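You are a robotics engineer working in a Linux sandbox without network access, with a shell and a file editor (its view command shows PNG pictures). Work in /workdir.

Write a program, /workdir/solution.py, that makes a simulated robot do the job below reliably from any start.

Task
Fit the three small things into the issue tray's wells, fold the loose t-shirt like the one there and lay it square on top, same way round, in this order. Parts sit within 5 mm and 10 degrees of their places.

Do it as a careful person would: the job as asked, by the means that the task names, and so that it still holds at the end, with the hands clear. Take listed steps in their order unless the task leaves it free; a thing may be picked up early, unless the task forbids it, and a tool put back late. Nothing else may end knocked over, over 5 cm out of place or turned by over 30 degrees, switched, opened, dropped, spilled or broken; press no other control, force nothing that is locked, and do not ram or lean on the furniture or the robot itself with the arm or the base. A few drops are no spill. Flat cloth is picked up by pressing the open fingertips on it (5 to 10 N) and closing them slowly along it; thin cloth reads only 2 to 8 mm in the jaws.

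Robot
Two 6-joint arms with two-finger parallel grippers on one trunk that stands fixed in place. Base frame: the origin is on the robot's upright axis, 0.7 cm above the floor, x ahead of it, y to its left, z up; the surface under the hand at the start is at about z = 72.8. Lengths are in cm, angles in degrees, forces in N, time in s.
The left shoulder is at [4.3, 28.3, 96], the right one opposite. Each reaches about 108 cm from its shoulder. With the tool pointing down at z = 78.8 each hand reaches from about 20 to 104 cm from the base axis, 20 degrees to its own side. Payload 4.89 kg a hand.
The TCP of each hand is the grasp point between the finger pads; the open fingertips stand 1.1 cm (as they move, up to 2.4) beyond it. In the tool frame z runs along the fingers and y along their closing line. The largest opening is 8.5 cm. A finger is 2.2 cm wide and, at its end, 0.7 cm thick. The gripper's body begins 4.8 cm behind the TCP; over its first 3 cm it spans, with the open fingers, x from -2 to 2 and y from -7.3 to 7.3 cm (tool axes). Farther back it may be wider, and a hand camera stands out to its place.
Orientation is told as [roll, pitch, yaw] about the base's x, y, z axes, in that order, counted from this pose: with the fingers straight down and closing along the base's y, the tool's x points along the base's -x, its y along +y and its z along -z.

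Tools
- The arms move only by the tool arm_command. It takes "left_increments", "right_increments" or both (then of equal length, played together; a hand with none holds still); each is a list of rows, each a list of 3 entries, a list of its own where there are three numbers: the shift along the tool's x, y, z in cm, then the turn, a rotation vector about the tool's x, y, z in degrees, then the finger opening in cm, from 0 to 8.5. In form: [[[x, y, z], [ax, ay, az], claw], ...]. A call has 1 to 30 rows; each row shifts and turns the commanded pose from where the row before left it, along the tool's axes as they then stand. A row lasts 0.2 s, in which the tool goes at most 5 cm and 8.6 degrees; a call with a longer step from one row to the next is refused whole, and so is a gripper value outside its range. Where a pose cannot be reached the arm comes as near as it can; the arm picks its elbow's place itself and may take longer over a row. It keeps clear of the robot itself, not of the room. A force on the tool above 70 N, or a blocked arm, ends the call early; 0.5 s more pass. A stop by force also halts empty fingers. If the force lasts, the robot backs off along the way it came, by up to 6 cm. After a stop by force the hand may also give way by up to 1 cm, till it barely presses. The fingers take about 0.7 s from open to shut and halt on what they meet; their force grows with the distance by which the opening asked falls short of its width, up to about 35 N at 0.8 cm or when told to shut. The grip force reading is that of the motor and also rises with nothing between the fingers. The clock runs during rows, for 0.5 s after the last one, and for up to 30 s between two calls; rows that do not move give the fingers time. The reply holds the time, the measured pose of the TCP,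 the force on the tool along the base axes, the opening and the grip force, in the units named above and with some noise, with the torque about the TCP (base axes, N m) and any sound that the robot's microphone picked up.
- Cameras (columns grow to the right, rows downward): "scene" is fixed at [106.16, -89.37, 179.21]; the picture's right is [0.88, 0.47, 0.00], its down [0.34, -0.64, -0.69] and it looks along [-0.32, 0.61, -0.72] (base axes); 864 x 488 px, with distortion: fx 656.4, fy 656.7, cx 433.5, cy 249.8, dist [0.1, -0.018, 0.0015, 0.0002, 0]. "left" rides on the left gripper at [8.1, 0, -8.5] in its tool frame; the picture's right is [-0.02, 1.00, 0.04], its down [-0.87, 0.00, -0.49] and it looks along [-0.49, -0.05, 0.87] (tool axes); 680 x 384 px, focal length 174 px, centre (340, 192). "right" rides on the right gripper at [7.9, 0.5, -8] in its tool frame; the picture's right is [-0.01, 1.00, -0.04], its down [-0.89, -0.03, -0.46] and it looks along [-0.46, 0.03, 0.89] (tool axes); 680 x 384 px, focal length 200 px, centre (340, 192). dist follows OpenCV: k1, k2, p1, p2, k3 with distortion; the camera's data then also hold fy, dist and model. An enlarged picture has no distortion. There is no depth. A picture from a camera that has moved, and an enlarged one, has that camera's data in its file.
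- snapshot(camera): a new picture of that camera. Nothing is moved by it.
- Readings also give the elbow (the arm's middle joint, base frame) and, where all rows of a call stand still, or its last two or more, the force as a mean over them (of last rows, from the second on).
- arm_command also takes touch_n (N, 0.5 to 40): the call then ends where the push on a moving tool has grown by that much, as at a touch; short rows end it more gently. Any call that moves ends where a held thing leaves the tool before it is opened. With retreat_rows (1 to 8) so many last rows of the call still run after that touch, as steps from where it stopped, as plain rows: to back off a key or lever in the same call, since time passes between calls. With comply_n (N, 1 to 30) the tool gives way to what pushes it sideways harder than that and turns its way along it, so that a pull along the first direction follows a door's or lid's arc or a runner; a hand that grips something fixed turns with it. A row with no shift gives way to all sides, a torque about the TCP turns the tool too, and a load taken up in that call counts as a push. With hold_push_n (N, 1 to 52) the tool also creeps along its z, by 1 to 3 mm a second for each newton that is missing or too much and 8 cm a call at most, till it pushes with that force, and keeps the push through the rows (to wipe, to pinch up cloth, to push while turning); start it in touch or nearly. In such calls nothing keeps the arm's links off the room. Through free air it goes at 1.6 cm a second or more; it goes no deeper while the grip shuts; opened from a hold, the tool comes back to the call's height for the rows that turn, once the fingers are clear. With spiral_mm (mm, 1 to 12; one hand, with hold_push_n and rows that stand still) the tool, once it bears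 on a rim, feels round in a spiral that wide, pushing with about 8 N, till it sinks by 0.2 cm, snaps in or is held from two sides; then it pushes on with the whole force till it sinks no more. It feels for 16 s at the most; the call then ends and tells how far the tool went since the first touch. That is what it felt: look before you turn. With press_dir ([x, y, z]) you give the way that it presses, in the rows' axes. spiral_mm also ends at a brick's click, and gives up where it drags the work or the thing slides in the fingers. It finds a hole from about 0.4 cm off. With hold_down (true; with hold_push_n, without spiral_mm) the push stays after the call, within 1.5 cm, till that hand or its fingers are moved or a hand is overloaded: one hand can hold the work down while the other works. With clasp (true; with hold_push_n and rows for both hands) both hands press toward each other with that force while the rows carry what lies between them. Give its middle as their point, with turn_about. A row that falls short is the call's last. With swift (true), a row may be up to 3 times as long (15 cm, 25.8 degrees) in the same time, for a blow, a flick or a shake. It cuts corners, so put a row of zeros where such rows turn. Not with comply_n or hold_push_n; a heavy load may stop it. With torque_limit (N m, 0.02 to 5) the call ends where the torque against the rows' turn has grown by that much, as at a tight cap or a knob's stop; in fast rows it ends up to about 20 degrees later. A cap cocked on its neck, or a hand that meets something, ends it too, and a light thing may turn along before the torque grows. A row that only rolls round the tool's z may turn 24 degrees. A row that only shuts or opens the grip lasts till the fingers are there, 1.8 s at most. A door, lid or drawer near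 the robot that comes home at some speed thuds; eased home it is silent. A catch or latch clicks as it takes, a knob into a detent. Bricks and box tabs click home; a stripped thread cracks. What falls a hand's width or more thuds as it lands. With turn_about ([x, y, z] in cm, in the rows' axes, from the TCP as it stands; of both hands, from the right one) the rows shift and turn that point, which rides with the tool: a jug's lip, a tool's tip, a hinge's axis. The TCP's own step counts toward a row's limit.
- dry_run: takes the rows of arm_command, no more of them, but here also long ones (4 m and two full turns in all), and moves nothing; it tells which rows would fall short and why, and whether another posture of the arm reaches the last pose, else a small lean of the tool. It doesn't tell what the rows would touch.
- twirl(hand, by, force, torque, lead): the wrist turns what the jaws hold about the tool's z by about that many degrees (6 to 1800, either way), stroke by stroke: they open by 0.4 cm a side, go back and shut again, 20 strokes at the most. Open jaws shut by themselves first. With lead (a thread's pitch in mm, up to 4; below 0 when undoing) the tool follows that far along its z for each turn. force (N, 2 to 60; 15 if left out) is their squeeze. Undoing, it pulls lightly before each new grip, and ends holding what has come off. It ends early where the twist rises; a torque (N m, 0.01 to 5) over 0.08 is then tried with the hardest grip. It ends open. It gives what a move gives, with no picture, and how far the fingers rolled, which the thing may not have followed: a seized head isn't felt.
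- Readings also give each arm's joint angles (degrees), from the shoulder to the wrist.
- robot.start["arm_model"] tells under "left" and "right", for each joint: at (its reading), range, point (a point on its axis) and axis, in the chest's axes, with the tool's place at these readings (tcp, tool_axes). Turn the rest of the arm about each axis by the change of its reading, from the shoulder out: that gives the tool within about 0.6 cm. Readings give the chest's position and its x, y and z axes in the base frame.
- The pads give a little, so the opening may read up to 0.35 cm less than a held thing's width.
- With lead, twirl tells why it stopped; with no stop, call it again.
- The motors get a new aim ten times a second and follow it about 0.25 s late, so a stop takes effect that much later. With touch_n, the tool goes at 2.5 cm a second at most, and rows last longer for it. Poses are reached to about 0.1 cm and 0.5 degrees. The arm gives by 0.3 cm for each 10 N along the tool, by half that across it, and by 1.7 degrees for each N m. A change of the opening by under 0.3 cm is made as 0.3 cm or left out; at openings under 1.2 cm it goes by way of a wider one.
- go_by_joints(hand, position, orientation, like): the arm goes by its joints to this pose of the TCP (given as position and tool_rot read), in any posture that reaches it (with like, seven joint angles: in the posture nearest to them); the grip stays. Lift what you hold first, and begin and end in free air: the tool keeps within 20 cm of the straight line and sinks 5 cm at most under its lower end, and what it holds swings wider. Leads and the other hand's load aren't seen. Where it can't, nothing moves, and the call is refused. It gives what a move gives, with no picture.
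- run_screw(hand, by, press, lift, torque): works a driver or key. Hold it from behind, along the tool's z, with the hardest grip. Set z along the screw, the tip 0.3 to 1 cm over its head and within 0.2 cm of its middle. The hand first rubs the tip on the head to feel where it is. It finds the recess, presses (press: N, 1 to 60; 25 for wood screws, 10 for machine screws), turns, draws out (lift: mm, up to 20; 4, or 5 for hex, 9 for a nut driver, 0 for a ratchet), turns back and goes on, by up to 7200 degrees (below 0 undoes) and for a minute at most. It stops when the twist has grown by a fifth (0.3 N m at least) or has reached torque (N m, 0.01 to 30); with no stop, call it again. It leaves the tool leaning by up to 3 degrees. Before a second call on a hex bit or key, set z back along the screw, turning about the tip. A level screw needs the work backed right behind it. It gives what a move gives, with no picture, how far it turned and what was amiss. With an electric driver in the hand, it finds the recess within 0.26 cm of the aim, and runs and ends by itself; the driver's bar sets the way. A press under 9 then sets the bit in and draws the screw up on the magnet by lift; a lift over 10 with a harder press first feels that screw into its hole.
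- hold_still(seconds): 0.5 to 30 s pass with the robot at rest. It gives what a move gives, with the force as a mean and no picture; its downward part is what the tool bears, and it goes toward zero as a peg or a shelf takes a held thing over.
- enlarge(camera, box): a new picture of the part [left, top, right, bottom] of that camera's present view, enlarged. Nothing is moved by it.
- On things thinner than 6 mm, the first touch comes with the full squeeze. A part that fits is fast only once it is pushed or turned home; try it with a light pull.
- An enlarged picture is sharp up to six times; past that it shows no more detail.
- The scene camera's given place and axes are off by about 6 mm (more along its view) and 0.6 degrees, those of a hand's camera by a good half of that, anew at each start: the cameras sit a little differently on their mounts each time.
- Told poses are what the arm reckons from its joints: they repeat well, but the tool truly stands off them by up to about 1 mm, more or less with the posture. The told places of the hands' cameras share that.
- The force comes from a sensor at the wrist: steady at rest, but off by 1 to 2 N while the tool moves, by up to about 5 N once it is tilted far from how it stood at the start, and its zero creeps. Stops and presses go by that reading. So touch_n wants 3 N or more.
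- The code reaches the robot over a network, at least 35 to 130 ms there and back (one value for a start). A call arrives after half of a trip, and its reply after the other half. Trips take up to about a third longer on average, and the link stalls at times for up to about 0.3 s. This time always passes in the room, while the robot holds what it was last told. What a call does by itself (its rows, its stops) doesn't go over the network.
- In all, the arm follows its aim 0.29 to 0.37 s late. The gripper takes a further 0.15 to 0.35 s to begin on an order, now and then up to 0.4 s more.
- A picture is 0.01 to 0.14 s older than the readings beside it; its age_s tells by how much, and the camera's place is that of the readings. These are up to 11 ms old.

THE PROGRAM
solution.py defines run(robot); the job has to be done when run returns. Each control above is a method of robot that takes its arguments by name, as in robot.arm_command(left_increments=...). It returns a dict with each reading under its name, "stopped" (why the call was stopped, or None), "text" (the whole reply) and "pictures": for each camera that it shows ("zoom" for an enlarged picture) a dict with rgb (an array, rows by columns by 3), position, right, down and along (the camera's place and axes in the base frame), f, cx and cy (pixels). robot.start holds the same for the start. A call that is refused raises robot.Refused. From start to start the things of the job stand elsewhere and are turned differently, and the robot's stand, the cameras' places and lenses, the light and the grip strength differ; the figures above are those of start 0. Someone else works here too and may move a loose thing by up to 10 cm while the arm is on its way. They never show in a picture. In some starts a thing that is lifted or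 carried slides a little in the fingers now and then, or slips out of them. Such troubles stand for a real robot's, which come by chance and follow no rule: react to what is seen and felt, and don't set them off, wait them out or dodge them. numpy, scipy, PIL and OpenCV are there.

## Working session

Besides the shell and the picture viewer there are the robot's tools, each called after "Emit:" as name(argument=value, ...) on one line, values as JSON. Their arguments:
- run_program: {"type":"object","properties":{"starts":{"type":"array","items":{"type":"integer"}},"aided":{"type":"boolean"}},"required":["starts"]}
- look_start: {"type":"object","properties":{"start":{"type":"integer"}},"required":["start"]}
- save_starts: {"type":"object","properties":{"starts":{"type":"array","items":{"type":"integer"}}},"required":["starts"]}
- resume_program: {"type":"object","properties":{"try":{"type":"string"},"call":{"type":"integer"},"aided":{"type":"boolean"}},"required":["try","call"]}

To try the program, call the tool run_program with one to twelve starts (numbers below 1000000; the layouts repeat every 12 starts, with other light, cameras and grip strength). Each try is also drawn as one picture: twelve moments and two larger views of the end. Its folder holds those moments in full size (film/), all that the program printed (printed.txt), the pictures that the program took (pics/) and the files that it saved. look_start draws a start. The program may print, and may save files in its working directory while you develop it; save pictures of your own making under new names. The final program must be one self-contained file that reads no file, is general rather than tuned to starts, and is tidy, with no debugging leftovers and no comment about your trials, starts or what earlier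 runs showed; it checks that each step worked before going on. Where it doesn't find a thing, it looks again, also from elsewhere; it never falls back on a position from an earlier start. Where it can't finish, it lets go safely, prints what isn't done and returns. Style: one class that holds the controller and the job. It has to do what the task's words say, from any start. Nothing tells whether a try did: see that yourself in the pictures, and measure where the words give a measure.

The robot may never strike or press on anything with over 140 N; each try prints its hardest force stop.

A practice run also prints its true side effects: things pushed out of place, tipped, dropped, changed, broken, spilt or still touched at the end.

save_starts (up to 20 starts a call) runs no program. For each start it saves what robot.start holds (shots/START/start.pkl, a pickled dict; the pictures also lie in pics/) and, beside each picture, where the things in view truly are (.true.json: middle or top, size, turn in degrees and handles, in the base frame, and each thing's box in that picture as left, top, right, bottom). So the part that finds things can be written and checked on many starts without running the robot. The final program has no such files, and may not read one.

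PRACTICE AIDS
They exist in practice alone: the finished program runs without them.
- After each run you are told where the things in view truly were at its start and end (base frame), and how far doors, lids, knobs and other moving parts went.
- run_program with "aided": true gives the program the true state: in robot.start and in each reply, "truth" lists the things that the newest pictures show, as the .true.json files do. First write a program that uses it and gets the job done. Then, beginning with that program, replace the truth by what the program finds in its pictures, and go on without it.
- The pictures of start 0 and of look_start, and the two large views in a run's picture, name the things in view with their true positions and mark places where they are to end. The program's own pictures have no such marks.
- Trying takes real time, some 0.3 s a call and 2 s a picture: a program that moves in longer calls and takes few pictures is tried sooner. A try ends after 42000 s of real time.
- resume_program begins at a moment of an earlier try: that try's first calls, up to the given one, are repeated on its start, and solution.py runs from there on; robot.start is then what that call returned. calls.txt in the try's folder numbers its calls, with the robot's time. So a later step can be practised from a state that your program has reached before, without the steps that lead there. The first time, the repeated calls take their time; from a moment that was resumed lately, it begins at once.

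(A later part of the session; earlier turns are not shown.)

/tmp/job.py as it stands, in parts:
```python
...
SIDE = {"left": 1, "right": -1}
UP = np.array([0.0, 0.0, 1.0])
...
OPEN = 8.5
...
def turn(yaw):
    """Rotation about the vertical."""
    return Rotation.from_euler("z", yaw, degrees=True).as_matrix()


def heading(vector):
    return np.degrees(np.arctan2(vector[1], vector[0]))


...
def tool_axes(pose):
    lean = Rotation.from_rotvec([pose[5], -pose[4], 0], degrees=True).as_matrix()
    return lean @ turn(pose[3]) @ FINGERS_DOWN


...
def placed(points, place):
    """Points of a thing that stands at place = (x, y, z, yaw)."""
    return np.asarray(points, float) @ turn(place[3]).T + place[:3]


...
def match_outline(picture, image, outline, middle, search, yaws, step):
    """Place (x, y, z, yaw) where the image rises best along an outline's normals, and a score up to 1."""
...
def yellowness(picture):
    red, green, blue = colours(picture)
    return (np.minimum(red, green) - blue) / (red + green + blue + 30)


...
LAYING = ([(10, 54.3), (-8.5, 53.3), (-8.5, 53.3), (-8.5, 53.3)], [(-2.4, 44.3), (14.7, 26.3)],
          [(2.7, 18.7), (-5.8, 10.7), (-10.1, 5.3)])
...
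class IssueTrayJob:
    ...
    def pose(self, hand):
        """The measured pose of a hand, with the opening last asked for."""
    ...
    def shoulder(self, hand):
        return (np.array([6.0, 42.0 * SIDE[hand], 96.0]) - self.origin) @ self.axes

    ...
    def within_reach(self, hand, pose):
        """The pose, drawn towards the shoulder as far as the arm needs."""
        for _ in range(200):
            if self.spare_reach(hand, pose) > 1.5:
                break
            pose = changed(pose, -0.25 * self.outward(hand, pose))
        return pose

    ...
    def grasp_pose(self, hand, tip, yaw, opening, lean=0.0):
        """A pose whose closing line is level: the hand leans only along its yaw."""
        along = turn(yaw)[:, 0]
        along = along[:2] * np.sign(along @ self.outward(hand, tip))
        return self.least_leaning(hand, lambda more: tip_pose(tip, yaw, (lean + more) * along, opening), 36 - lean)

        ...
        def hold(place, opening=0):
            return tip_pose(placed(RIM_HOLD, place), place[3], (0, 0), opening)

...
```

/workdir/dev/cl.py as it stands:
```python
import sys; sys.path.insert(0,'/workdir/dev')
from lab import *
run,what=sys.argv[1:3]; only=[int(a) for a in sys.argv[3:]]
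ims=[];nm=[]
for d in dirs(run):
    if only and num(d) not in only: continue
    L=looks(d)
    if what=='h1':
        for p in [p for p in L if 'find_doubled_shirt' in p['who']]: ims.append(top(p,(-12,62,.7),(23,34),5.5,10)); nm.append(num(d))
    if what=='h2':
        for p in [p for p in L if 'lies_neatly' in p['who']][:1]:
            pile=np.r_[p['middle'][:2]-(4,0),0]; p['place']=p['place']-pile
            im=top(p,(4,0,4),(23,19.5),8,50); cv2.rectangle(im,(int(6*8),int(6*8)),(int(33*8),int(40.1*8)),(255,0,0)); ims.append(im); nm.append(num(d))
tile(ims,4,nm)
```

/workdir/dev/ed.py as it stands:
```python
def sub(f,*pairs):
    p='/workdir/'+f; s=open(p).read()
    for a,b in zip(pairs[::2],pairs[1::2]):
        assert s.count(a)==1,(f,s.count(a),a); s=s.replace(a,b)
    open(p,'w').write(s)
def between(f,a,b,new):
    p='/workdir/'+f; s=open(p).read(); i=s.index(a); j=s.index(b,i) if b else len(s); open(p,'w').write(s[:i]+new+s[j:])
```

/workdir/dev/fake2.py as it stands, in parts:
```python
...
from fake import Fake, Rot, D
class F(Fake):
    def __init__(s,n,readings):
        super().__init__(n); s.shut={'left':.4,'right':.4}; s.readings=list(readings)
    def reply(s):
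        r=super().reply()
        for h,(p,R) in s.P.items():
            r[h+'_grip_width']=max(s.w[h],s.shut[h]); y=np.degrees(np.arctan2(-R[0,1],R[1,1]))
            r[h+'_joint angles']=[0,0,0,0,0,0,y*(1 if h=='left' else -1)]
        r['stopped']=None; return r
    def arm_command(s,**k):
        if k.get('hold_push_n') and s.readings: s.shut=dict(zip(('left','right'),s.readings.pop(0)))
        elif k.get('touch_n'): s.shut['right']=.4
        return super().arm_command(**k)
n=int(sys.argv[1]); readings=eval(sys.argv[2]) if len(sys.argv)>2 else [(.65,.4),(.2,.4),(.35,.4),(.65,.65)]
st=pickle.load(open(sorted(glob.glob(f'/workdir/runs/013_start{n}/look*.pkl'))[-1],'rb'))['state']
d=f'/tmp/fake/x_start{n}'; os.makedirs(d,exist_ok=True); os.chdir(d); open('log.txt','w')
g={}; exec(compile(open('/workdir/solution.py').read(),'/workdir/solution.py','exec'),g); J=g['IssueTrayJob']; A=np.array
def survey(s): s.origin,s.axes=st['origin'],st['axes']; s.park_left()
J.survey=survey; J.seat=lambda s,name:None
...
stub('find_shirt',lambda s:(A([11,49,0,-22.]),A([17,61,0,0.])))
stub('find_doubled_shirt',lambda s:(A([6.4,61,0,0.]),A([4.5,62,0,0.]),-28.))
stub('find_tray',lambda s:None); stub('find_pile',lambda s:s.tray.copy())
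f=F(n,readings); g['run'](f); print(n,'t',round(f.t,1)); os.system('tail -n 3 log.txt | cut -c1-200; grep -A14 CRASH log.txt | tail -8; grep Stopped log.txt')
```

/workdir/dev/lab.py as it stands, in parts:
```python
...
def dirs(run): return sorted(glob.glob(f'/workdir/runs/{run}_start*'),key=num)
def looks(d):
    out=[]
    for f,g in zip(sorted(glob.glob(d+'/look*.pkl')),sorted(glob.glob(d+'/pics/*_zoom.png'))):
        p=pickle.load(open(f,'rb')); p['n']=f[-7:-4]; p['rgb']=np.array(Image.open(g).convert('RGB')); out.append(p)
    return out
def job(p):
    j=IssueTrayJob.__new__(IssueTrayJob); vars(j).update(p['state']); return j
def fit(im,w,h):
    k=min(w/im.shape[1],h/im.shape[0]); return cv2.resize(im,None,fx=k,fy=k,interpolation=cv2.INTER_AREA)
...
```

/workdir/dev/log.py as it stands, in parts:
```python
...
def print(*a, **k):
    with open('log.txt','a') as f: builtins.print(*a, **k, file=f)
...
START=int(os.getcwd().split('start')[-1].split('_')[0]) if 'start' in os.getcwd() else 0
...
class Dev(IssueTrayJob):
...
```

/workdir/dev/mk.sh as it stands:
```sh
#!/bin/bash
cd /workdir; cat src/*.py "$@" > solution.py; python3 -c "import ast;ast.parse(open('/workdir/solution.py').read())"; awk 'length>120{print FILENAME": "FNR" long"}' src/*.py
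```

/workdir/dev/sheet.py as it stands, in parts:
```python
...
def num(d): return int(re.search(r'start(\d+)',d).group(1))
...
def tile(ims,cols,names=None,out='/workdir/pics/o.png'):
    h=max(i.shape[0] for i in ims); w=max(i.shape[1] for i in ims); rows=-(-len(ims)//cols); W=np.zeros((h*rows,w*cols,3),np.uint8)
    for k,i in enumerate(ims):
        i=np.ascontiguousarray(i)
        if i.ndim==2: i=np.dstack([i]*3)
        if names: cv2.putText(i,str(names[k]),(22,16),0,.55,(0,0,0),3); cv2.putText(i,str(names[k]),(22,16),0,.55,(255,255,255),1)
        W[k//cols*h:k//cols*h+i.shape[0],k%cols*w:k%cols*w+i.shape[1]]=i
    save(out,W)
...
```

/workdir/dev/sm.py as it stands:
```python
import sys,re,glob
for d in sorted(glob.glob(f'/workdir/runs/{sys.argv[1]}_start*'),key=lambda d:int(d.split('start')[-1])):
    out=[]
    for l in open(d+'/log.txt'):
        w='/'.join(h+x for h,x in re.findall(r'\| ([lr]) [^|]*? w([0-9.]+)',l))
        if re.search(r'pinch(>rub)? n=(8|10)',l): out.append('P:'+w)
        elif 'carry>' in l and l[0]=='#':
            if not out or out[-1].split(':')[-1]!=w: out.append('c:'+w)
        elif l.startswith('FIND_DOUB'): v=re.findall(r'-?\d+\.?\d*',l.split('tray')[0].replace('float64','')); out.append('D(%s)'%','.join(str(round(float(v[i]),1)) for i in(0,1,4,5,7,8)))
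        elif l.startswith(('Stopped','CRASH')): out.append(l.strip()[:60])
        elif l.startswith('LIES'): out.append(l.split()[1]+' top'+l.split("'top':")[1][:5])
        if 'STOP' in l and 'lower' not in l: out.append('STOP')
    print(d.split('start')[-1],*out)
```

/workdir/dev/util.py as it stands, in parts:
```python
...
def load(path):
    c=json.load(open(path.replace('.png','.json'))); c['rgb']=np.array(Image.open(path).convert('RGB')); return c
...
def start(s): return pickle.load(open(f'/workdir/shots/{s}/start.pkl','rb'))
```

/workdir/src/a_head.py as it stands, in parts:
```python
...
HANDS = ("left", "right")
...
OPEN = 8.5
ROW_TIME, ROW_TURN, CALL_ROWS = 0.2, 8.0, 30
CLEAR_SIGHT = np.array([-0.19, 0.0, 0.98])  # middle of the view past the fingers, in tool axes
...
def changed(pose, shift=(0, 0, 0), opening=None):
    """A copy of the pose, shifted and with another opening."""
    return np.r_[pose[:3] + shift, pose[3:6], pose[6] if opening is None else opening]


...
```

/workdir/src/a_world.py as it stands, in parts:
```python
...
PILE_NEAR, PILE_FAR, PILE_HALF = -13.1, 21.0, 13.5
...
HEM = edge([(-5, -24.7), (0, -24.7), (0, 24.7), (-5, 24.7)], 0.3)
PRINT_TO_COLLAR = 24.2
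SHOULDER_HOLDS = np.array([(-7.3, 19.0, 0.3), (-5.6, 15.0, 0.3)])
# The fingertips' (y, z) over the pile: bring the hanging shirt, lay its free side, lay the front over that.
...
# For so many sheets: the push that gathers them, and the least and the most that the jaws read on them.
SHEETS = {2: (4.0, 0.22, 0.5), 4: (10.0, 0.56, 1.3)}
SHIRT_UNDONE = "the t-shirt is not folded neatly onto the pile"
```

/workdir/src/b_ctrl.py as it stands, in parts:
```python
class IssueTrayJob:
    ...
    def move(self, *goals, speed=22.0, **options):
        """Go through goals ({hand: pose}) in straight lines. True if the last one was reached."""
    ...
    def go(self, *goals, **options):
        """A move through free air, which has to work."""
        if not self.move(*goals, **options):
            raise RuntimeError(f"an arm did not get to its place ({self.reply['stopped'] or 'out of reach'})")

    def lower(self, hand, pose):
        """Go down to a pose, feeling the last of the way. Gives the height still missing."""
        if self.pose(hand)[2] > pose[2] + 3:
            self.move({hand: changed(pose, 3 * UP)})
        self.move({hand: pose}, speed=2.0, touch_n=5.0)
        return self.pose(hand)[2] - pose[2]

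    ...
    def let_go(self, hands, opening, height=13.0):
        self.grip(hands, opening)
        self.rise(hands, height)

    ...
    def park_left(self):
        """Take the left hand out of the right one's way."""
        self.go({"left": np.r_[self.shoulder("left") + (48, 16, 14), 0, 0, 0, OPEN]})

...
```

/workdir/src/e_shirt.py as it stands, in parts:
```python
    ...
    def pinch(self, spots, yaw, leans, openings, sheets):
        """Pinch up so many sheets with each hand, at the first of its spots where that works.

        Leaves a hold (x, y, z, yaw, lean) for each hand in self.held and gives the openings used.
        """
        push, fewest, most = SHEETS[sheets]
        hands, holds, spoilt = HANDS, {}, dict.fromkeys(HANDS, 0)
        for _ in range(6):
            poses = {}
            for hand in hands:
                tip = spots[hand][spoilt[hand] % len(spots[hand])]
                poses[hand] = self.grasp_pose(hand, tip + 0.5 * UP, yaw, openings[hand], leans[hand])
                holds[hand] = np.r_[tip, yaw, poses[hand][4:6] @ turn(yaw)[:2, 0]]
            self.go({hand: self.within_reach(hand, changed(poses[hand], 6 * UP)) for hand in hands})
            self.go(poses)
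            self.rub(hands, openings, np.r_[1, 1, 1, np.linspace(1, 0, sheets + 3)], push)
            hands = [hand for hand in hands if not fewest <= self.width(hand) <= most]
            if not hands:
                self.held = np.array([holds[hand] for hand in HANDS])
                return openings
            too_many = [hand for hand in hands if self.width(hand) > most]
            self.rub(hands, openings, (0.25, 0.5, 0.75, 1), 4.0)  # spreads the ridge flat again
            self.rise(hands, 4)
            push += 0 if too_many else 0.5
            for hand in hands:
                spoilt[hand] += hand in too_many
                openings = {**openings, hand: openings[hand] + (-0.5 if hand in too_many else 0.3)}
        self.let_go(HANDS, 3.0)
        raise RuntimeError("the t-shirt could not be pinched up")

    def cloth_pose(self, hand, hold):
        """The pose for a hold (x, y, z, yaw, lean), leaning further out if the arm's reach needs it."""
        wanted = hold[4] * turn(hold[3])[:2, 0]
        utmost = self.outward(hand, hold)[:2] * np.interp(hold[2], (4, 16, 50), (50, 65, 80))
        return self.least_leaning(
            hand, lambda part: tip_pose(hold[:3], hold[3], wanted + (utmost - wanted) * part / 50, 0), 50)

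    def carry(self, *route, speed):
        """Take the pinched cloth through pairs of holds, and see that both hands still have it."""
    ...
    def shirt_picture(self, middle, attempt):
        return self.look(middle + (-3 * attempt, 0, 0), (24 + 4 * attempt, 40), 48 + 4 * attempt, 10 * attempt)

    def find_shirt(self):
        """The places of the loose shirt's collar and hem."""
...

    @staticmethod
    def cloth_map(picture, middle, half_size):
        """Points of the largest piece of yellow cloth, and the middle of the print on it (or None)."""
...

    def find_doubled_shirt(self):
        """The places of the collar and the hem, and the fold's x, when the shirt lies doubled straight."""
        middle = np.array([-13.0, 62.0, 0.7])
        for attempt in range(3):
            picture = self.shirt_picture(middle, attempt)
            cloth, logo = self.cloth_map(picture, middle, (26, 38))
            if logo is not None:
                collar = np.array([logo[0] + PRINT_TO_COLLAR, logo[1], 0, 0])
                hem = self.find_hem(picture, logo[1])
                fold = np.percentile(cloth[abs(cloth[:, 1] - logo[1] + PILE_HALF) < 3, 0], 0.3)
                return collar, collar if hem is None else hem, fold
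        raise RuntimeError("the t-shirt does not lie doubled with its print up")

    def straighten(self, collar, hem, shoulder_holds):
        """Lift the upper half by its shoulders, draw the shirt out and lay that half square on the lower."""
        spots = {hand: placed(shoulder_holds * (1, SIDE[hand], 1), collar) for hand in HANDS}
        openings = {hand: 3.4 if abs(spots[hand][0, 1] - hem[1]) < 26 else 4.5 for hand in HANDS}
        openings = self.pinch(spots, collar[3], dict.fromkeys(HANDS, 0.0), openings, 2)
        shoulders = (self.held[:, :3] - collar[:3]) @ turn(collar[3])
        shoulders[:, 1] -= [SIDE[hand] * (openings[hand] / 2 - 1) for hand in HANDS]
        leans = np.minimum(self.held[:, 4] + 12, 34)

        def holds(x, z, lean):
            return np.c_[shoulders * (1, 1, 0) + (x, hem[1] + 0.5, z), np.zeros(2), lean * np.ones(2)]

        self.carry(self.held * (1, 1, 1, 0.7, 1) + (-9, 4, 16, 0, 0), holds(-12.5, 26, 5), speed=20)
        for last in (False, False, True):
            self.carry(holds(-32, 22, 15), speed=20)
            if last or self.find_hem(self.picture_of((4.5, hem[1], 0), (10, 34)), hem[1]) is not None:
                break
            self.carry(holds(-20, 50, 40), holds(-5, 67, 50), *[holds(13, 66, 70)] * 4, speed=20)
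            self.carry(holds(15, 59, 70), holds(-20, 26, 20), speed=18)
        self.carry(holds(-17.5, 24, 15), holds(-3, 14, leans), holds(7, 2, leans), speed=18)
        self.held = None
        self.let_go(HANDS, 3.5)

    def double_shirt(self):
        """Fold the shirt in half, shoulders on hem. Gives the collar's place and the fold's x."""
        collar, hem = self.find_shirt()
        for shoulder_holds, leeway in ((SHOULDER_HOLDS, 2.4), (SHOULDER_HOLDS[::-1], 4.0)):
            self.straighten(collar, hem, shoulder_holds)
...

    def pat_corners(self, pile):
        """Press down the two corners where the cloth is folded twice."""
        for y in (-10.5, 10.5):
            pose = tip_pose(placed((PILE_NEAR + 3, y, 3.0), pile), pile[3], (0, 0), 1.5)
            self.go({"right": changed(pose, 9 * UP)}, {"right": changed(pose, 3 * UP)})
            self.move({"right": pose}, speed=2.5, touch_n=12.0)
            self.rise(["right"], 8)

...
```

View /workdir/pics/o.png

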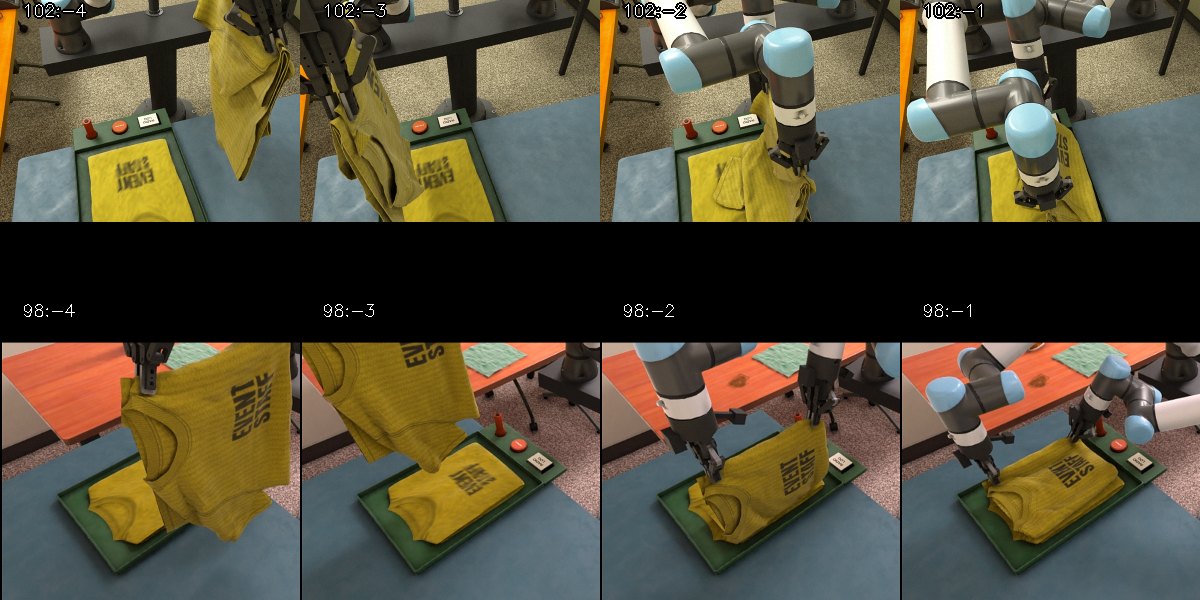

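```bash
cd /workdir; f() { sed -e 's/\[[0-9]*s t=/[/' -e 's/F\[[^]]*\]//g' | cut -c1-$1; }; grep -E "^#119" runs/018_start102/log.txt | sed 's/.*w0.67//' | cut -c1-600; for n in 98 107 101; do echo $n; grep -B1 -E "NOTE.*(reach|approach)|Stopped" runs/018_start$n/log.txt | grep -v CARRY | head -7 | f 330; done; grep -h -o "NOTE.*" runs/01[57]_start*/log.txt | sed 's/[-0-9.]\+//g' | cut -c1-200 | sort | uniq -c | sort -rn | head
```

```text
 ('NOTE', 'left hand out of reach, approached as far as the arm can', 'row 4 (row 4: the arm would meet the other arm; short by 1.3 cm and 0.0 degrees)') ('NOTE', 'right hand out of reach, approached as far as the arm can', 'row 4 (row 4: the arm would meet the other arm; short by 0.5 cm and 0.0 degrees)')
98
#114 [192.4] carry>carry>go n=12 | l [-21.5, 20.3, 24.0, 0.7, 19.9, 0.6]  w0.64 | r [5.3, 18.6, 22.6, 0.8, -0.2, 0.4]  w0.72 ('NOTE', 'left hand out of reach, approached as far as the arm can', 'row 4 (row 4: the arm would meet the other arm; short by 2.1 cm and 0.0 degrees)')
--
#117 [196.5] stack_shirt>fold_onto_pile>let_go>grip n=1 | l [-21.5, 4.0, 7.9, 0.8, 27.4, -20.8]  w4.04 | r [5.6, 3.4, 7.8, 0.9, 0.1, -0.4]  w4.0
#118 [198.0] fold_onto_pile>let_go>rise n=3 | l [-21.8, 4.3, 20.4, 0.8, 27.4, -20.8]  w4.04 | r [5.7, 3.3, 20.8, 0.9, 0.2, -0.4]  w4.0 ('NOTE', 'left hand out of reach, approached as far as the arm can', 'row 3 (row 3: the arm would meet the other arm; short by 0.5 cm and 0.0 degrees)')
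#119 [199.6] stack_shirt>park_left>go n=22 | l [-21.8, 4.3, 20.4, 0.8, 27.4, -20.8]  w8.52 ('NOTE', 'left hand out of reach, approached as far as the arm can', 'row 1 (row 1: the arm would meet the other arm; short by 4.4 cm and 2.0 degrees)')
#120 [200.5] stack_shirt>park_left>go n=22 | l [-21.8, 4.3, 20.4, 0.8, 27.4, -20.8]  w8.52 ('NOTE', 'left hand out of reach, approached as far as the arm can', 'row 1 (row 1: the arm would meet the other arm; short by 4.4 cm and 2.0 degrees)')
#121 [201.5] stack_shirt>park_left>go n=22 | l [-21.8, 4.3, 20.4, 0.8, 27.4, -20.8]  w8.52 ('NOTE', 'left hand out of reach, approached as far as the arm can', 'row 1 (row 1: the arm would meet the other arm; short by 4.4 cm and 2.0 degrees)')
107
#110 [181.9] carry>carry>go n=16 | l [-24.9, 33.9, 55.7, -0.2, 20.3, -0.5]  w0.68 | r [1.4, 30.9, 55.8, -0.4, 42.9, 16.9]  w0.68 ('NOTE', 'left hand out of reach, approached as far as the arm can', 'row 4 (row 4: the arm would meet the other arm; short by 2.2 cm and 1.0 degrees)')
#111 [183.0] carry>carry>go n=12 | l [-23.1, 28.4, 56.4, -0.0, 24.4, -6.4]  w0.68 | r [3.2, 25.4, 56.5, -0.4, 44.5, 14.2]  w0.68 ('NOTE', 'left hand out of reach, approached as far as the arm can', 'row 2 (row 2: the arm would meet the other arm; short by 2.0 cm and 3.0 degrees)')
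#112 [184.1] carry>carry>go n=10 | l [-22.5, 25.1, 56.6, -0.3, 27.4, -11.0]  w0.65 | r [3.7, 22.7, 56.4, -0.2, 44.6, 12.6]  w0.65 ('NOTE', 'left hand out of reach, approached as far as the arm can', 'row 1 (row 1: the arm would meet the other arm; short by 0.3 cm and 0.0 degrees)')
Stopped: an arm did not get to its place (out of reach)
#114 [185.1] tidy_up n=20 | l [-22.6, 25.1, 55.5, -0.3, 26.8, -10.8]  w0.65 | r [3.7, 22.7, 54.3, -0.3, 43.0, 12.1]  w0.65 ('NOTE', 'left hand out of reach, approached as far as the arm can', 'row 1 (row 1: the arm would meet the other arm; short by 1.3 cm and 1.0 degrees)')
#115 [186.1] tidy_up n=20 | l [-22.6, 25.2, 54.7, -0.2, 26.1, -10.5]  w0.65 | r [3.7, 22.7, 52.7, -0.1, 41.6, 11.6]  w0.65 ('NOTE', 'left hand out of reach, approached as far as the arm can', 'row 1 (row 1: the arm would meet the other arm; short by 1.1 cm and 1.0 degrees)')
#116 [187.0] tidy_up n=20 | l [-22.5, 25.1, 54.3, -0.2, 26.1, -10.5]  w0.65 | r [3.7, 22.7, 51.6, -0.2, 40.6, 11.7]  w0.65 ('NOTE', 'left hand out of reach, approached as far as the arm can', 'row 1 (row 1: the arm would meet the other arm; short by 1.4 cm and 1.0 degrees)')
101
Stopped: row 3 steps farther than a row can; nothing moved
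     19 NOTE', 'stops so far', )
      4 NOTE', 'left hand out of reach, approached as far as the arm can', 'row  (row : the arm would meet the other arm; short by  cm and  degrees)') ('NOTE', 'right hand out of reach, approached as far as t
      2 NOTE', 'left hand out of reach, approached as far as the arm can', 'row  (row : the arm would meet the other arm; short by  cm and  degrees)')
      1 NOTE', 'the left wrist leant on something, up to  N', '')
```

```bash
cd /workdir; python3 - <<'EOF'
import pickle,numpy as np
s=pickle.load(open('shots/0/start.pkl','rb'))
for h in('left','right'):
    m=s['arm_model'][h]
    print(h,{k:v for k,v in m.items() if k!='joints'})
    for j in m['joints']: print('  ',j)
    print(s[h+'_elbow'],s[h+'_position'])
EOF
f() { sed -e 's/\[[0-9]*s t=/[/' -e 's/F\[[^]]*\]//g' -e 's/hand out of reach, approached as far as the arm can//g' | cut -c1-$1; }; grep -E "NOTE.*(meet|leant)" runs/01[357]_start*/log.txt | f 290; tail -n 45 runs/018_start101/log.txt | grep -B3 Stopped | f 200
```

```text
left {'at': [6.92, 22.35, 0.0, 88.75, 111.26, 90.0, 6.85], 'range': [[-170.0, 170.0], [-95.0, 112.0], [0.0, 0.0], [2.0, 164.0], [-66.0, 273.0], [-170.0, 170.0], [-175.0, 175.0]], 'point': [[6.0, 42.0, 0.0], [4.34, 28.3, 0.0], [4.34, 28.3, 0.0], [21.96, 39.36, 39.31], [58.26, 34.95, 25.2], [56.73, 22.34, 25.2], [66.69, 21.13, 15.23]], 'axis': [[0.0, 0.0, -1.0], [0.1205, 0.9927, 0.0], [0.0, 0.0, 0.0], [0.1205, 0.9927, 0.0], [-0.1205, -0.9927, 0.0], [0.9927, -0.1205, 0.0028], [-0.0028, 0.0004, 1.0]], 'slides': [False, False, False, False, False, False, False], 'tcp': [66.73, 21.13, 1.02], 'tool_axes': [[-1.0, 0.0013, -0.0028], [0.0013, 1.0, -0.0004], [0.0028, -0.0004, -1.0]]}
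runs/015_start39/log.txt:#165 [275.0] fold_onto_pile>let_go>rise n=3 | l [-23.4, 4.2, 18.7, 1.0, 20.9, -25.8]  w4.0 | r [6.4, 3.3, 18.8, 0.6, -0.1, 0.1]  w4.05 ('NOTE', 'left ', 'row 3 (row 3: the arm would meet the other arm; short by 2.4 cm and 0.0 degrees)') ('NOTE', 'right ', 'row 3 (r
runs/015_start39/log.txt:#166 [275.9] fold_onto_pile>let_go>rise n=1 | l [-23.4, 4.3, 19.8, 1.0, 20.9, -25.8]  w4.0 | r [6.5, 3.3, 19.7, 0.6, -0.1, 0.1]  w4.05 ('NOTE', 'left ', 'row 1 (row 1: the arm would meet the other arm; short by 1.4 cm and 0.0 degrees)') ('NOTE', 'right ', 'row 1 (r
runs/015_start39/log.txt:#167 [281.1] stack_shirt>park_left>go n=23 | l [-38.8, 99.6, 36.1, 0.0, -0.1, -0.5]  w8.53 ('NOTE', 'the left wrist leant on something, up to 6 N', '')
runs/015_start43/log.txt:#123 [201.9] fold_onto_pile>let_go>rise n=3 | l [-22.8, 4.0, 19.9, 1.1, 19.5, -24.2]  w3.99 | r [6.1, 3.0, 19.8, 0.6, -0.1, 0.1]  w4.03 ('NOTE', 'left ', 'row 3 (row 3: the arm would meet the other arm; short by 1.2 cm and 0.0 degrees)') ('NOTE', 'right ', 'row 3 (
runs/015_start83/log.txt:#150 [256.9] carry>carry>go n=14 | l [-22.9, 21.0, 57.4, 0.7, 22.4, -23.7]  w0.77 | r [4.7, 17.8, 57.1, 0.6, 45.6, 10.4]  w0.77 ('NOTE', 'left ', 'row 8 (row 8: the arm would meet the other arm; short by 2.0 cm and 2.0 degrees)')
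runs/015_start83/log.txt:#154 [262.9] carry>carry>go n=13 | l [-21.9, 24.2, 35.0, 0.5, 2.1, -2.3]  w0.73 | r [5.3, 24.8, 34.7, 0.3, 24.2, 7.3]  w0.77 ('NOTE', 'left ', 'row 11 (row 11: the arm would meet the other arm; short by 1.7 cm and 3.0 degrees)') ('NOTE', 'right ', 'row 11 (row 11: 
runs/017_start87/log.txt:#116 [195.1] fold_onto_pile>let_go>rise n=3 | l [-22.2, 5.0, 19.9, 0.8, 21.8, -25.9]  w4.03 | r [6.9, 3.7, 20.7, 0.9, 0.1, -0.1]  w4.08 ('NOTE', 'left ', 'row 3 (row 3: the arm would meet the other arm; short by 0.9 cm and 0.0 degrees)')
#130 [214.8] carry>carry>go n=17 | l [-22.3, 6.8, 54.8, 0.4, 52.1, -60.7]  w0.65 | r [4.5, 5.1, 56.0, 0.3, 24.2, 1.4]  w0.71
CARRY {'oc': [[8.0, 4.5, 15.6], [9.3, 3.3, 47.9], [-4.1, 2.0, 35.2], [-1.8, 5.7, 7.8]], 'neck': [9.5, 5.8, 44.1], 'top': 56.4, 'co': [[-21.3, -2.1], [11.2, 5.4], [11.7, 7.0], [-23.1, 6.1]]}
CARRY {'oc': [[8.0, 5.1, 15.6], [9.3, 3.4, 47.9], [-4.1, 2.3, 35.2], [-1.8, 6.4, 7.8]], 'neck': [9.5, 6.0, 44.1], 'top': 56.4, 'co': [[-21.3, -2.1], [11.2, 5.4], [11.8, 7.3], [-23.1, 6.1]]}
Stopped: row 3 steps farther than a row can; nothing movedTraceback (most recent call last):
  File "<stdin>", line 6, in <module>
KeyError: 'joints'
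```

```bash
cd /workdir; cat > dev/arms.py <<'EOF'
import sys; sys.path.insert(0,'/workdir/dev')
from lab import *
def links(j,h,pose):
    f=tool_axes(pose)[:,2]; S=j.shoulder(h); w3=pose[:3]-24.2*f; w=w3-S
    off=np.degrees(np.arcsin(13.4/np.hypot(*w[:2])))*SIDE[h]; a,c,_=turn(heading(w)+off).T; inn=-c*SIDE[h]
    l=np.cross(f,c); l/=np.linalg.norm(l); w2=w3-10*l; w1=w2-12.7*inn
    r,z=(w2-S)@a,(w2-S)[2]; d=min(np.hypot(r,z),81.69); ang=np.arctan2(z,r)+np.arccos((42.5**2+d*d-39.2**2)/(2*42.5*d))
    e=S+42.5*(np.cos(ang)*a+np.sin(ang)*UP); X=tool_axes(pose)[:,0]
    return dict(upper=(S+13.8*inn,e+13.8*inn,5.5),elbow=(e-1*inn,e+15*inn,6),fore=(e+.7*inn,w1,4),w1=(w1-2*inn,w2,4),w2=(w2-2*l,w3,4),w3=(w3-2*f,pose[:3]-8*f,4),cam=(pose[:3]-9*f,pose[:3]-9*f+8*X,2))
T=np.linspace(0,1,16)[:,None]
def gap(j,pl,pr):
    A,B=links(j,'left',pl),links(j,'right',pr)
    return min((np.linalg.norm((a[0]+(a[1]-a[0])*T)[:,None]-(b[0]+(b[1]-b[0])*T),axis=2).min()-a[2]-b[2],ka,kb) for ka,a in A.items() for kb,b in B.items())
def state(d): return job(pickle.load(open(sorted(glob.glob(d+'/look*.pkl'))[-1],'rb')))
if __name__=='__main__':
    ok={}
    for d in dirs('015')+dirs('017')+dirs('018'):
        j=state(d); last=None
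        for l in open(d+'/log.txt'):
            m=re.findall(r'\| [lr] (\[[^\]]*\])',l)
            if len(m)==2:
                g=gap(j,*[np.array(eval(x)) for x in m])
                if 'row 1: the arm would meet' in l or 'near the other' in l: last=g
                elif 'meet' not in l: ok.setdefault(g[1:],[]).append(round(g[0],1))
        if last: print(d[-12:],round(last[0],1),last[1:])
    for k,v in ok.items(): print(k,np.sort(v)[:6])
EOF
python3 dev/arms.py
```

```text
/015_start39 0.9 ('w3', 'elbow')
/017_start95 7.2 ('w3', 'w2')
/018_start96 2.2 ('w2', 'elbow')
/018_start97 1.8 ('w2', 'elbow')
/018_start99 1.7 ('w2', 'elbow')
018_start100 1.5 ('w1', 'elbow')
018_start102 1.9 ('w2', 'elbow')
018_start103 1.6 ('w2', 'elbow')
018_start104 2.2 ('w2', 'elbow')
018_start105 2.2 ('w2', 'elbow')
018_start106 1.8 ('w2', 'elbow')
018_start107 2.5 ('w3', 'w2')
('elbow', 'upper') [39.7 39.7 39.9 40.  40.1 40.1]
('w3', 'w3') [24.2 24.2 24.3 24.3 24.3 24.4]
('w2', 'w2') [2.7 2.9 6.9 7.2 7.3 7.4]
('w3', 'w2') [0.8 0.8 1.  1.  1.1 1.3]
('w3', 'elbow') [2.8 2.9 3.  3.2 3.9 4.1]
('w2', 'w3') [23.7 23.7 26.9 26.9 26.9 27. ]
('w2', 'elbow') [1.8 1.9 2.5 2.6 2.6 2.9]
('cam', 'elbow') [7.4 8.2 8.6]
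('elbow', 'elbow') [37.2 37.3]
('w1', 'w3') [29.2 29.4 30.7]
('w3', 'w1') [33.4]
('w1', 'w2') [26.5 26.7 26.8]
('w3', 'upper') [ 9.5  9.5 10.8 10.8]
```

```bash
cd /workdir; python3 - <<'EOF'
import sys; sys.path.insert(0,'dev')
from ed import *
E='src/e_shirt.py'
sub(E,"Leaves a hold (x, y, z, yaw, lean) for each hand in self.held and gives the openings used.",
 "Leaves a hold (a pose told by the fingertips) for each hand in self.held and gives the openings used.",
 "np.r_[tip, yaw, poses[hand][4:6] @ turn(yaw)[:2, 0]]","np.r_[tip, poses[hand][3:6]]",
 '''"""The pose for a hold (x, y, z, yaw, lean), leaning further out if the arm's reach needs it."""
        wanted = hold[4] * turn(hold[3])[:2, 0]''','''"""The pose for a hold, leaning further out if the arm's reach needs it."""
        wanted = hold[4:]''',
 "np.minimum(self.held[:, 4] + 12, 34)","np.minimum(np.hypot(*self.held[:, 4:].T) + 12, 34)",
 "np.zeros(2), lean * np.ones(2)]","(0, 0), lean * np.ones(2), (0, 0)]",
 "self.held * (1, 1, 1, 0.7, 1) + (-9, 4, 16, 0, 0)","self.held * (1, 1, 1, 0.7, 1, 0.7) + (-9, 4, 16, 0, 0, 0)")
sub('src/a_head.py','0.2, 8.0, 30','0.2, 7.7, 30')
EOF
cat > /tmp/t3.py <<'EOF'
import sys; sys.path.insert(0,'/workdir/dev')
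from arms import *
J=[state(d) for d in dirs('018')]
near,far,cr=-25.2,0.3,48.7
for L in (0,10,20,28):
    print('pinch',L,*[ '%.1f/%.1f'%tuple(gap(j,*[j.within_reach(h,changed(j.grasp_pose(h,np.array([x,cr,1.1]),0,6,l),up*UP)) for h,x,l in(('left',near,L),('right',far,0))])[0] for up in(0,6)) for j in J])
def path(j,l0,ll,lr):
    def H(x,y,z): return np.array([[x-26,y,z,0,*ll],[x,y,z,0,*lr]])
    p0=np.array([[near,cr,.6,0,l0,0],[far,cr,.6,0,*j.grasp_pose('right',np.array([far,cr,1.1]),0,6)[4:6]]])
    W=[p0,H(far,cr+4,25),H(far-1,cr-6,52)]+[H(5,y+13.3,z) for s in LAYING for y,z in s]+[H(5,3.2,13)]
    out=[]
    for a,b in zip(W,W[1:]):
        if abs(a-b).max()>0: out.append(min(gap(j,*[j.cloth_pose(h,x) for h,x in zip(HANDS,s)])[0] for s in np.linspace(a,b,5)[1:]))
    return out
for l0,ll,lr in((0,(0,0),(0,0)),(15,(10,-25),(0,0)),(15,(10,-25),(0,20)),(15,(12,-35),(0,20)),(15,(12,-30),(0,30))):
    A=np.array([path(j,l0,ll,lr) for j in J]); print(ll,lr,A.min(0).round(1),A.min(1).round(0))
EOF
python3 /tmp/t3.py
```

```text
pinch 0 2.9/2.9 1.8/1.8 6.7/6.7 2.5/2.5 1.4/1.4 7.3/7.3 2.8/2.8 2.2/2.2 6.8/6.8 3.2/3.2 2.9/2.9 -1.6/-1.6
pinch 10 6.4/6.4 5.2/5.2 10.7/10.7 6.1/6.1 4.8/4.8 11.4/11.4 6.5/6.5 5.8/5.8 10.9/10.9 6.8/6.8 6.5/6.5 0.9/0.9
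pinch 20 9.7/9.7 8.3/8.3 12.8/12.5 9.4/9.4 7.9/7.9 11.7/11.2 9.8/9.8 9.0/9.0 11.7/11.2 10.1/10.1 9.8/9.8 3.4/3.4
pinch 28 11.9/11.9 10.5/10.5 11.9/11.2 11.6/11.6 10.2/10.2 10.9/9.9 12.1/11.9 11.2/11.2 10.7/9.8 12.4/12.4 12.1/12.1 5.4/5.4
(0, 0) (0, 0) [ 0.4  3.   2.2  2.   3.8 -0.3  0.3  4.8  5.7  4.9] [ 3.  2.  4.  3.  1.  3.  3.  2.  3.  4.  3. -0.]
(10, -25) (0, 0) [4.9 7.9 3.  2.4 3.8 4.1 8.5 9.3 9.2 7.6] [6. 4. 7. 5. 4. 6. 5. 4. 7. 6. 4. 2.]
(10, -25) (0, 20) [ 6.1 11.2  6.2  5.8  5.8  7.6 13.2 11.1 10.1  8.5] [9. 8. 6. 8. 7. 6. 8. 8. 6. 9. 8. 6.]
(12, -35) (0, 20) [ 6.7 12.7  7.4  6.   6.   8.6 14.3 13.8 13.2 11.4] [10.  8.  7.  9.  8.  6.  9.  8.  7.  9.  9.  6.]
(12, -30) (0, 30) [ 7.1 12.9  8.3  6.3  6.   8.  14.9 12.6 11.6 10.2] [ 9. 10.  6. 10.  9.  6.  9. 10.  7.  9.  9.  7.]
```

```bash
cd /workdir; python3 dev/cl.py 018 h1 96 99 100 102 104 106 107 98; cp pics/o.png pics/o2.png; python3 - <<'EOF'
import sys; sys.path.insert(0,'/workdir/dev')
from lab import *
ims=[];nm=[]
for n in (100,103,105,99):
    L=looks(f'/workdir/runs/018_start{n}')
    p=[p for p in L if 'straighten' in p['who']][0]; ims.append(fit(p['rgb'],600,300)); nm.append(n)
tile(ims,2,nm)
EOF
```

```text
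(no output)
```

View /workdir/pics/o2.png

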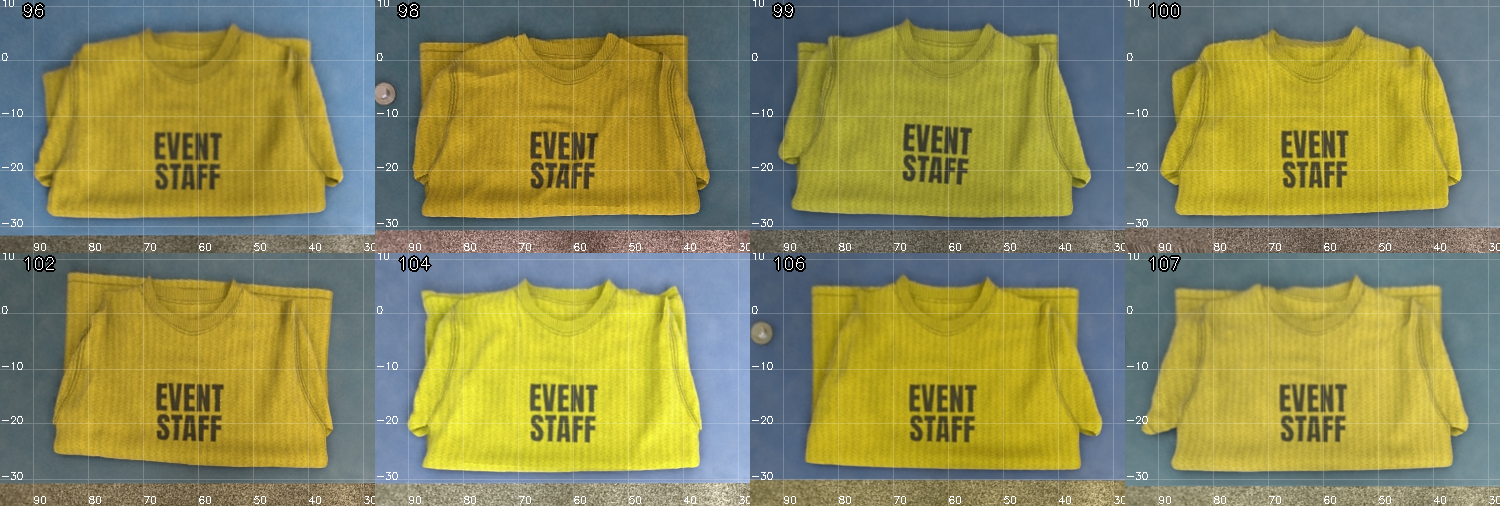

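View /workdir/pics/o.png

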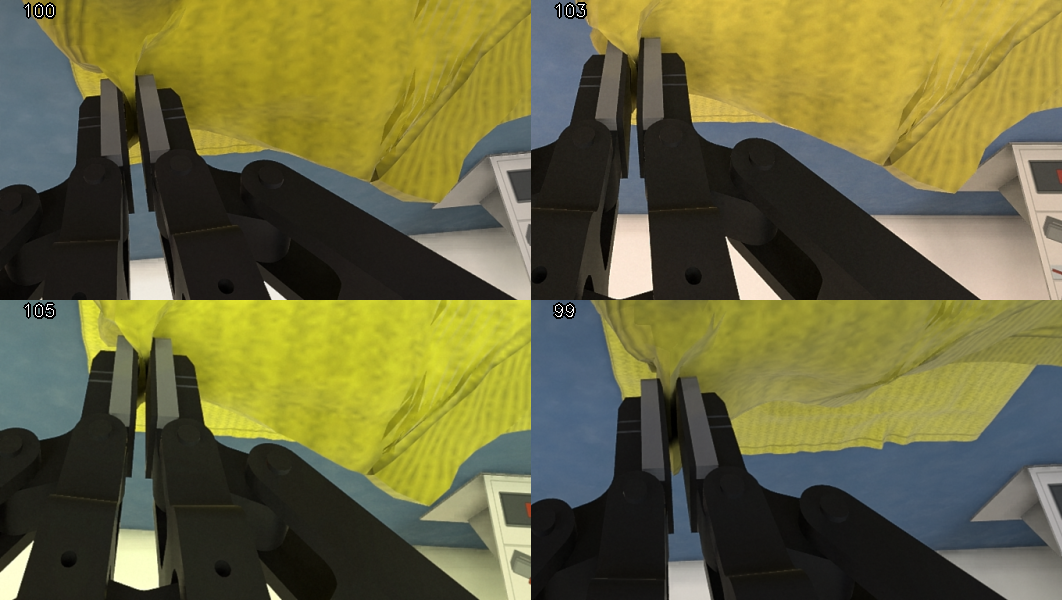

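```bash
cd /workdir; python3 - <<'EOF'
import sys; sys.path.insert(0,'dev')
from ed import *
E='src/e_shirt.py'
between(E,'''    @staticmethod
    def find_hem''','    def pat_corners','''    def find_doubled_shirt(self):
        """The doubled shirt's collar, the x of its fold, and whether it lies straight and to the pile's length."""
        middle = np.array([-13.0, 62.0, 0.7])
        for attempt in range(3):
            picture = self.shirt_picture(middle, attempt)
            cloth, logo = self.cloth_map(picture, middle, (26, 38))
            if logo is not None:
                collar = np.array([logo[0] + PRINT_TO_COLLAR, logo[1], 0, 0])
                fold = np.percentile(cloth[abs(cloth[:, 1] - logo[1] + PILE_HALF) < 3, 0], 0.3)
                hem, score = match_outline(picture, yellowness(picture), HEM, collar[:3] - (2, 0, 0), (6, 7),
                                           np.arange(-10, 10.1, 0.5), 0.3)
                too_long = collar[0] - fold - (PILE_FAR - PILE_NEAR)
                return collar, fold, score > 0.38 and hem[0] < collar[0] + 1.3 and abs(too_long) < 2.3
        raise RuntimeError("the t-shirt does not lie with its print up")

    def straighten(self, collar, middle, hang_out):
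        """Lift the shirt by its shoulders, draw it out along y = middle and lay the upper half on the lower."""
        choice = SHOULDER_HOLDS[::-1] if hang_out else SHOULDER_HOLDS
        spots = {hand: placed(choice * (1, SIDE[hand], 1), collar) for hand in HANDS}
        openings = {hand: 3.1 if abs(spots[hand][0, 1] - middle) < 26 else 4.5 for hand in HANDS}
        openings = self.pinch(spots, collar[3], dict.fromkeys(HANDS, 0.0), openings, 2)
        shoulders = (self.held[:, :3] - collar[:3]) @ turn(collar[3])
        shoulders[:, 1] -= [SIDE[hand] * (openings[hand] / 2 - 1) for hand in HANDS]
        leans = np.minimum(np.hypot(*self.held[:, 4:].T) + 12, 34)

        def holds(x, z, lean):
            return np.c_[shoulders * (1, 1, 0) + (x, middle, z), (0, 0), lean * np.ones(2), (0, 0)]

        self.carry(self.held * (1, 1, 1, 0.7, 1, 0.7) + (-9, (middle - collar[1]) / 3, 16, 0, 0, 0),
                   holds(-12.5, 26, 0), speed=20)
        if hang_out:
            self.carry(holds(-12, 50, 40), holds(-3, 68, 50), *[holds(11, 67, 70)] * 4, speed=20)
            self.carry(holds(13, 60, 70), holds(-21, 26, 20), speed=18)
        self.carry(holds(-33, 22, 0), speed=20)
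        self.carry(holds(-17.5, 24, leans / 2), holds(-3, 14, leans), holds(7, 2, leans), speed=18)
        self.held = None
        self.let_go(HANDS, 3.5)

    def double_shirt(self):
        """Fold the shirt in half, shoulders on hem. Gives the collar's place and the fold's x."""
        collar, hem = self.find_shirt()
        for attempt in range(3):
            self.straighten(collar, hem[1] + 0.5, hang_out=attempt > 0)
            self.park_left()
            collar, fold, straight = self.find_doubled_shirt()
            if straight:
                return collar, fold
        raise RuntimeError("the t-shirt does not lie doubled straight")

    def fold_onto_pile(self, collar, fold, pile):
        """Lift the doubled shirt along one side's crease and lay it on the pile in thirds, front up.

        The hands lean apart, which keeps the arms clear of each other.
        """
        crease = collar[1] - PILE_HALF + 0.2
        near, far = fold + 2.8, collar[0] - 5.6
        spots = {"left": np.array([(near, crease, 0.6)]), "right": np.array([(far, crease, 0.6)])}
        self.pinch(spots, 0, {"left": 24.0, "right": 0.0}, {"left": 6.0, "right": 6.6}, 4)
        span = far - near + 0.5
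        target = (PILE_NEAR + PILE_FAR) / 2 + far - (fold + collar[0]) / 2 + 0.6

        def holds(x, y, z, place):
            return np.c_[placed([(x - span, y, z), (x, y, z)], place), [place[3]] * 2, [(16, -30), (0, 20)]]

        self.carry(holds(far, crease + 4, 25, np.zeros(4)), holds(far - 1, crease - 6, 52, np.zeros(4)), speed=21)
        for stroke in LAYING:
            self.carry(*(holds(target, y, z, pile) for y, z in stroke), speed=15)
        self.held = None
        self.let_go(HANDS, 4, 9)

''')
sub('src/a_world.py','(-7.3, 19.0, 0.3), (-5.6, 15.0, 0.3)','(-6.8, 19.0, 0.3), (-5.3, 15.0, 0.3)','(4.0, 0.22, 0.5)','(4.0, 0.14, 0.5)')
sub('src/b_ctrl.py','''        self.go({"left": np.r_[self.shoulder("left") + (48, 16, 14), 0, 0, 0, OPEN]})''',
'''        parked = np.r_[self.shoulder("left") + (48, 16, 14), 0, 0, 0, OPEN]
        if not self.move({"left": parked}):
            self.move({"right": self.within_reach("right", changed(self.pose("right"), (0, -15, 5)))})
            self.go({"left": parked})''')
sub('dev/fake2.py','''        return super().arm_command(**k)''','''        keys=[x for x in k if x.endswith('_increments')]; assert len(k[keys[0]])<=30
        for i in range(len(k[keys[0]])):
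            r=super().arm_command(**{x:k[x][i:i+1] for x in keys})
            JJ.reply=r; g=arms.gap(JJ,JJ.pose('left'),JJ.pose('right')); GAPS.append((round(float(g[0]),1),*g[1:],JJ.pose('left')[:3].round().tolist()))
        return r''',"class F(Fake):","import arms\nGAPS=[]\nclass F(Fake):",
"f'/workdir/runs/013_start{n}/look*.pkl'))[-1],'rb'))['state']","f'/workdir/runs/018_start{96+n%12}/look*.pkl'))[-1],'rb'))['state']; JJ=arms.job(dict(state=st))",
"os.system('tail -n 3 log.txt | cut -c1-200; ","print(min(GAPS)); os.system('",
"(A([6.4,61,0,0.]),A([4.5,62,0,0.]),-28.)","(A([6.1,62,0,0.]),-28.5,OK.pop(0))","def survey(s)","OK=[False,True]\ndef survey(s)","[(.65,.4),(.2,.4),(.35,.4),(.65,.65)]","[(.65,.4),(3,3),(.1,.4),(3,3),(.35,.4),(.35,.4),(.65,.65)]")
sub('dev/sm.py',"for i in(0,1,4,5,7,8)))","for i in(0,1,4))+('' if 'True' in l else 'BAD'))")
EOF
cat > dev/c5.py <<'EOF'
FORCE={'n':int(START%6==0)}
old=Dev.find_doubled_shirt
def fd(s):
    r=old(s)
    if FORCE['n']: FORCE['n']-=1; return *r[:2],False
    return r
Dev.find_doubled_shirt=fd
EOF
dev/mk.sh dev/log.py dev/c5.py; for n in 0 4 5 11; do (OMP_NUM_THREADS=1 python3 dev/fake2.py $n > /tmp/f$n.txt 2>&1 &) ; done; sleep 45; cat /tmp/f{0,4,5,11}.txt; python3 - <<'EOF'
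import sys; sys.path.insert(0,'/workdir/dev')
from lab import *
for run in('015','017'):
  out=[]
  for d in dirs(run):
    for p in looks(d):
        if 'find_doubled_shirt' in p['who']:
            c,logo=IssueTrayJob.cloth_map(p,np.array([-13,62,.7]),(26,38))
            h,s=match_outline(p,yellowness(p),HEM,np.array([logo[0]+22.2,logo[1],0]),(6,7),np.arange(-10,10.1,.5),.3); out.append('%d:%.2f'%(num(d),s))
  print(*out)
EOF
```

```text
0 t 505.6
(8.2, 'cam', 'elbow', [-23.0, 7.0, 55.0])
4 t 504.0
(7.3, 'w3', 'w2', [-23.0, 25.0, 57.0])
5 t 472.8
(4.9, 'cam', 'elbow', [-23.0, 11.0, 49.0])
11 t 458.4
(5.0, 'w3', 'w2', [-26.0, 49.0, 3.0])
12:0.62 16:0.80 38:0.58 39:0.58 39:0.56 43:0.58 45:0.66 49:0.75 58:0.51 77:0.71 77:0.24 78:0.74 80:0.68 83:0.77 83:0.58
84:0.77 85:0.34 86:0.67 87:0.77 88:0.76 89:0.61 90:0.71 91:0.77 92:0.69 93:0.78 94:0.72 95:0.74
```

```bash
cd /workdir; sed -i 's/score > 0.38 and hem/score > 0.4 and hem/' src/e_shirt.py; dev/mk.sh dev/log.py dev/c5.py
```

```text
(no output)
```

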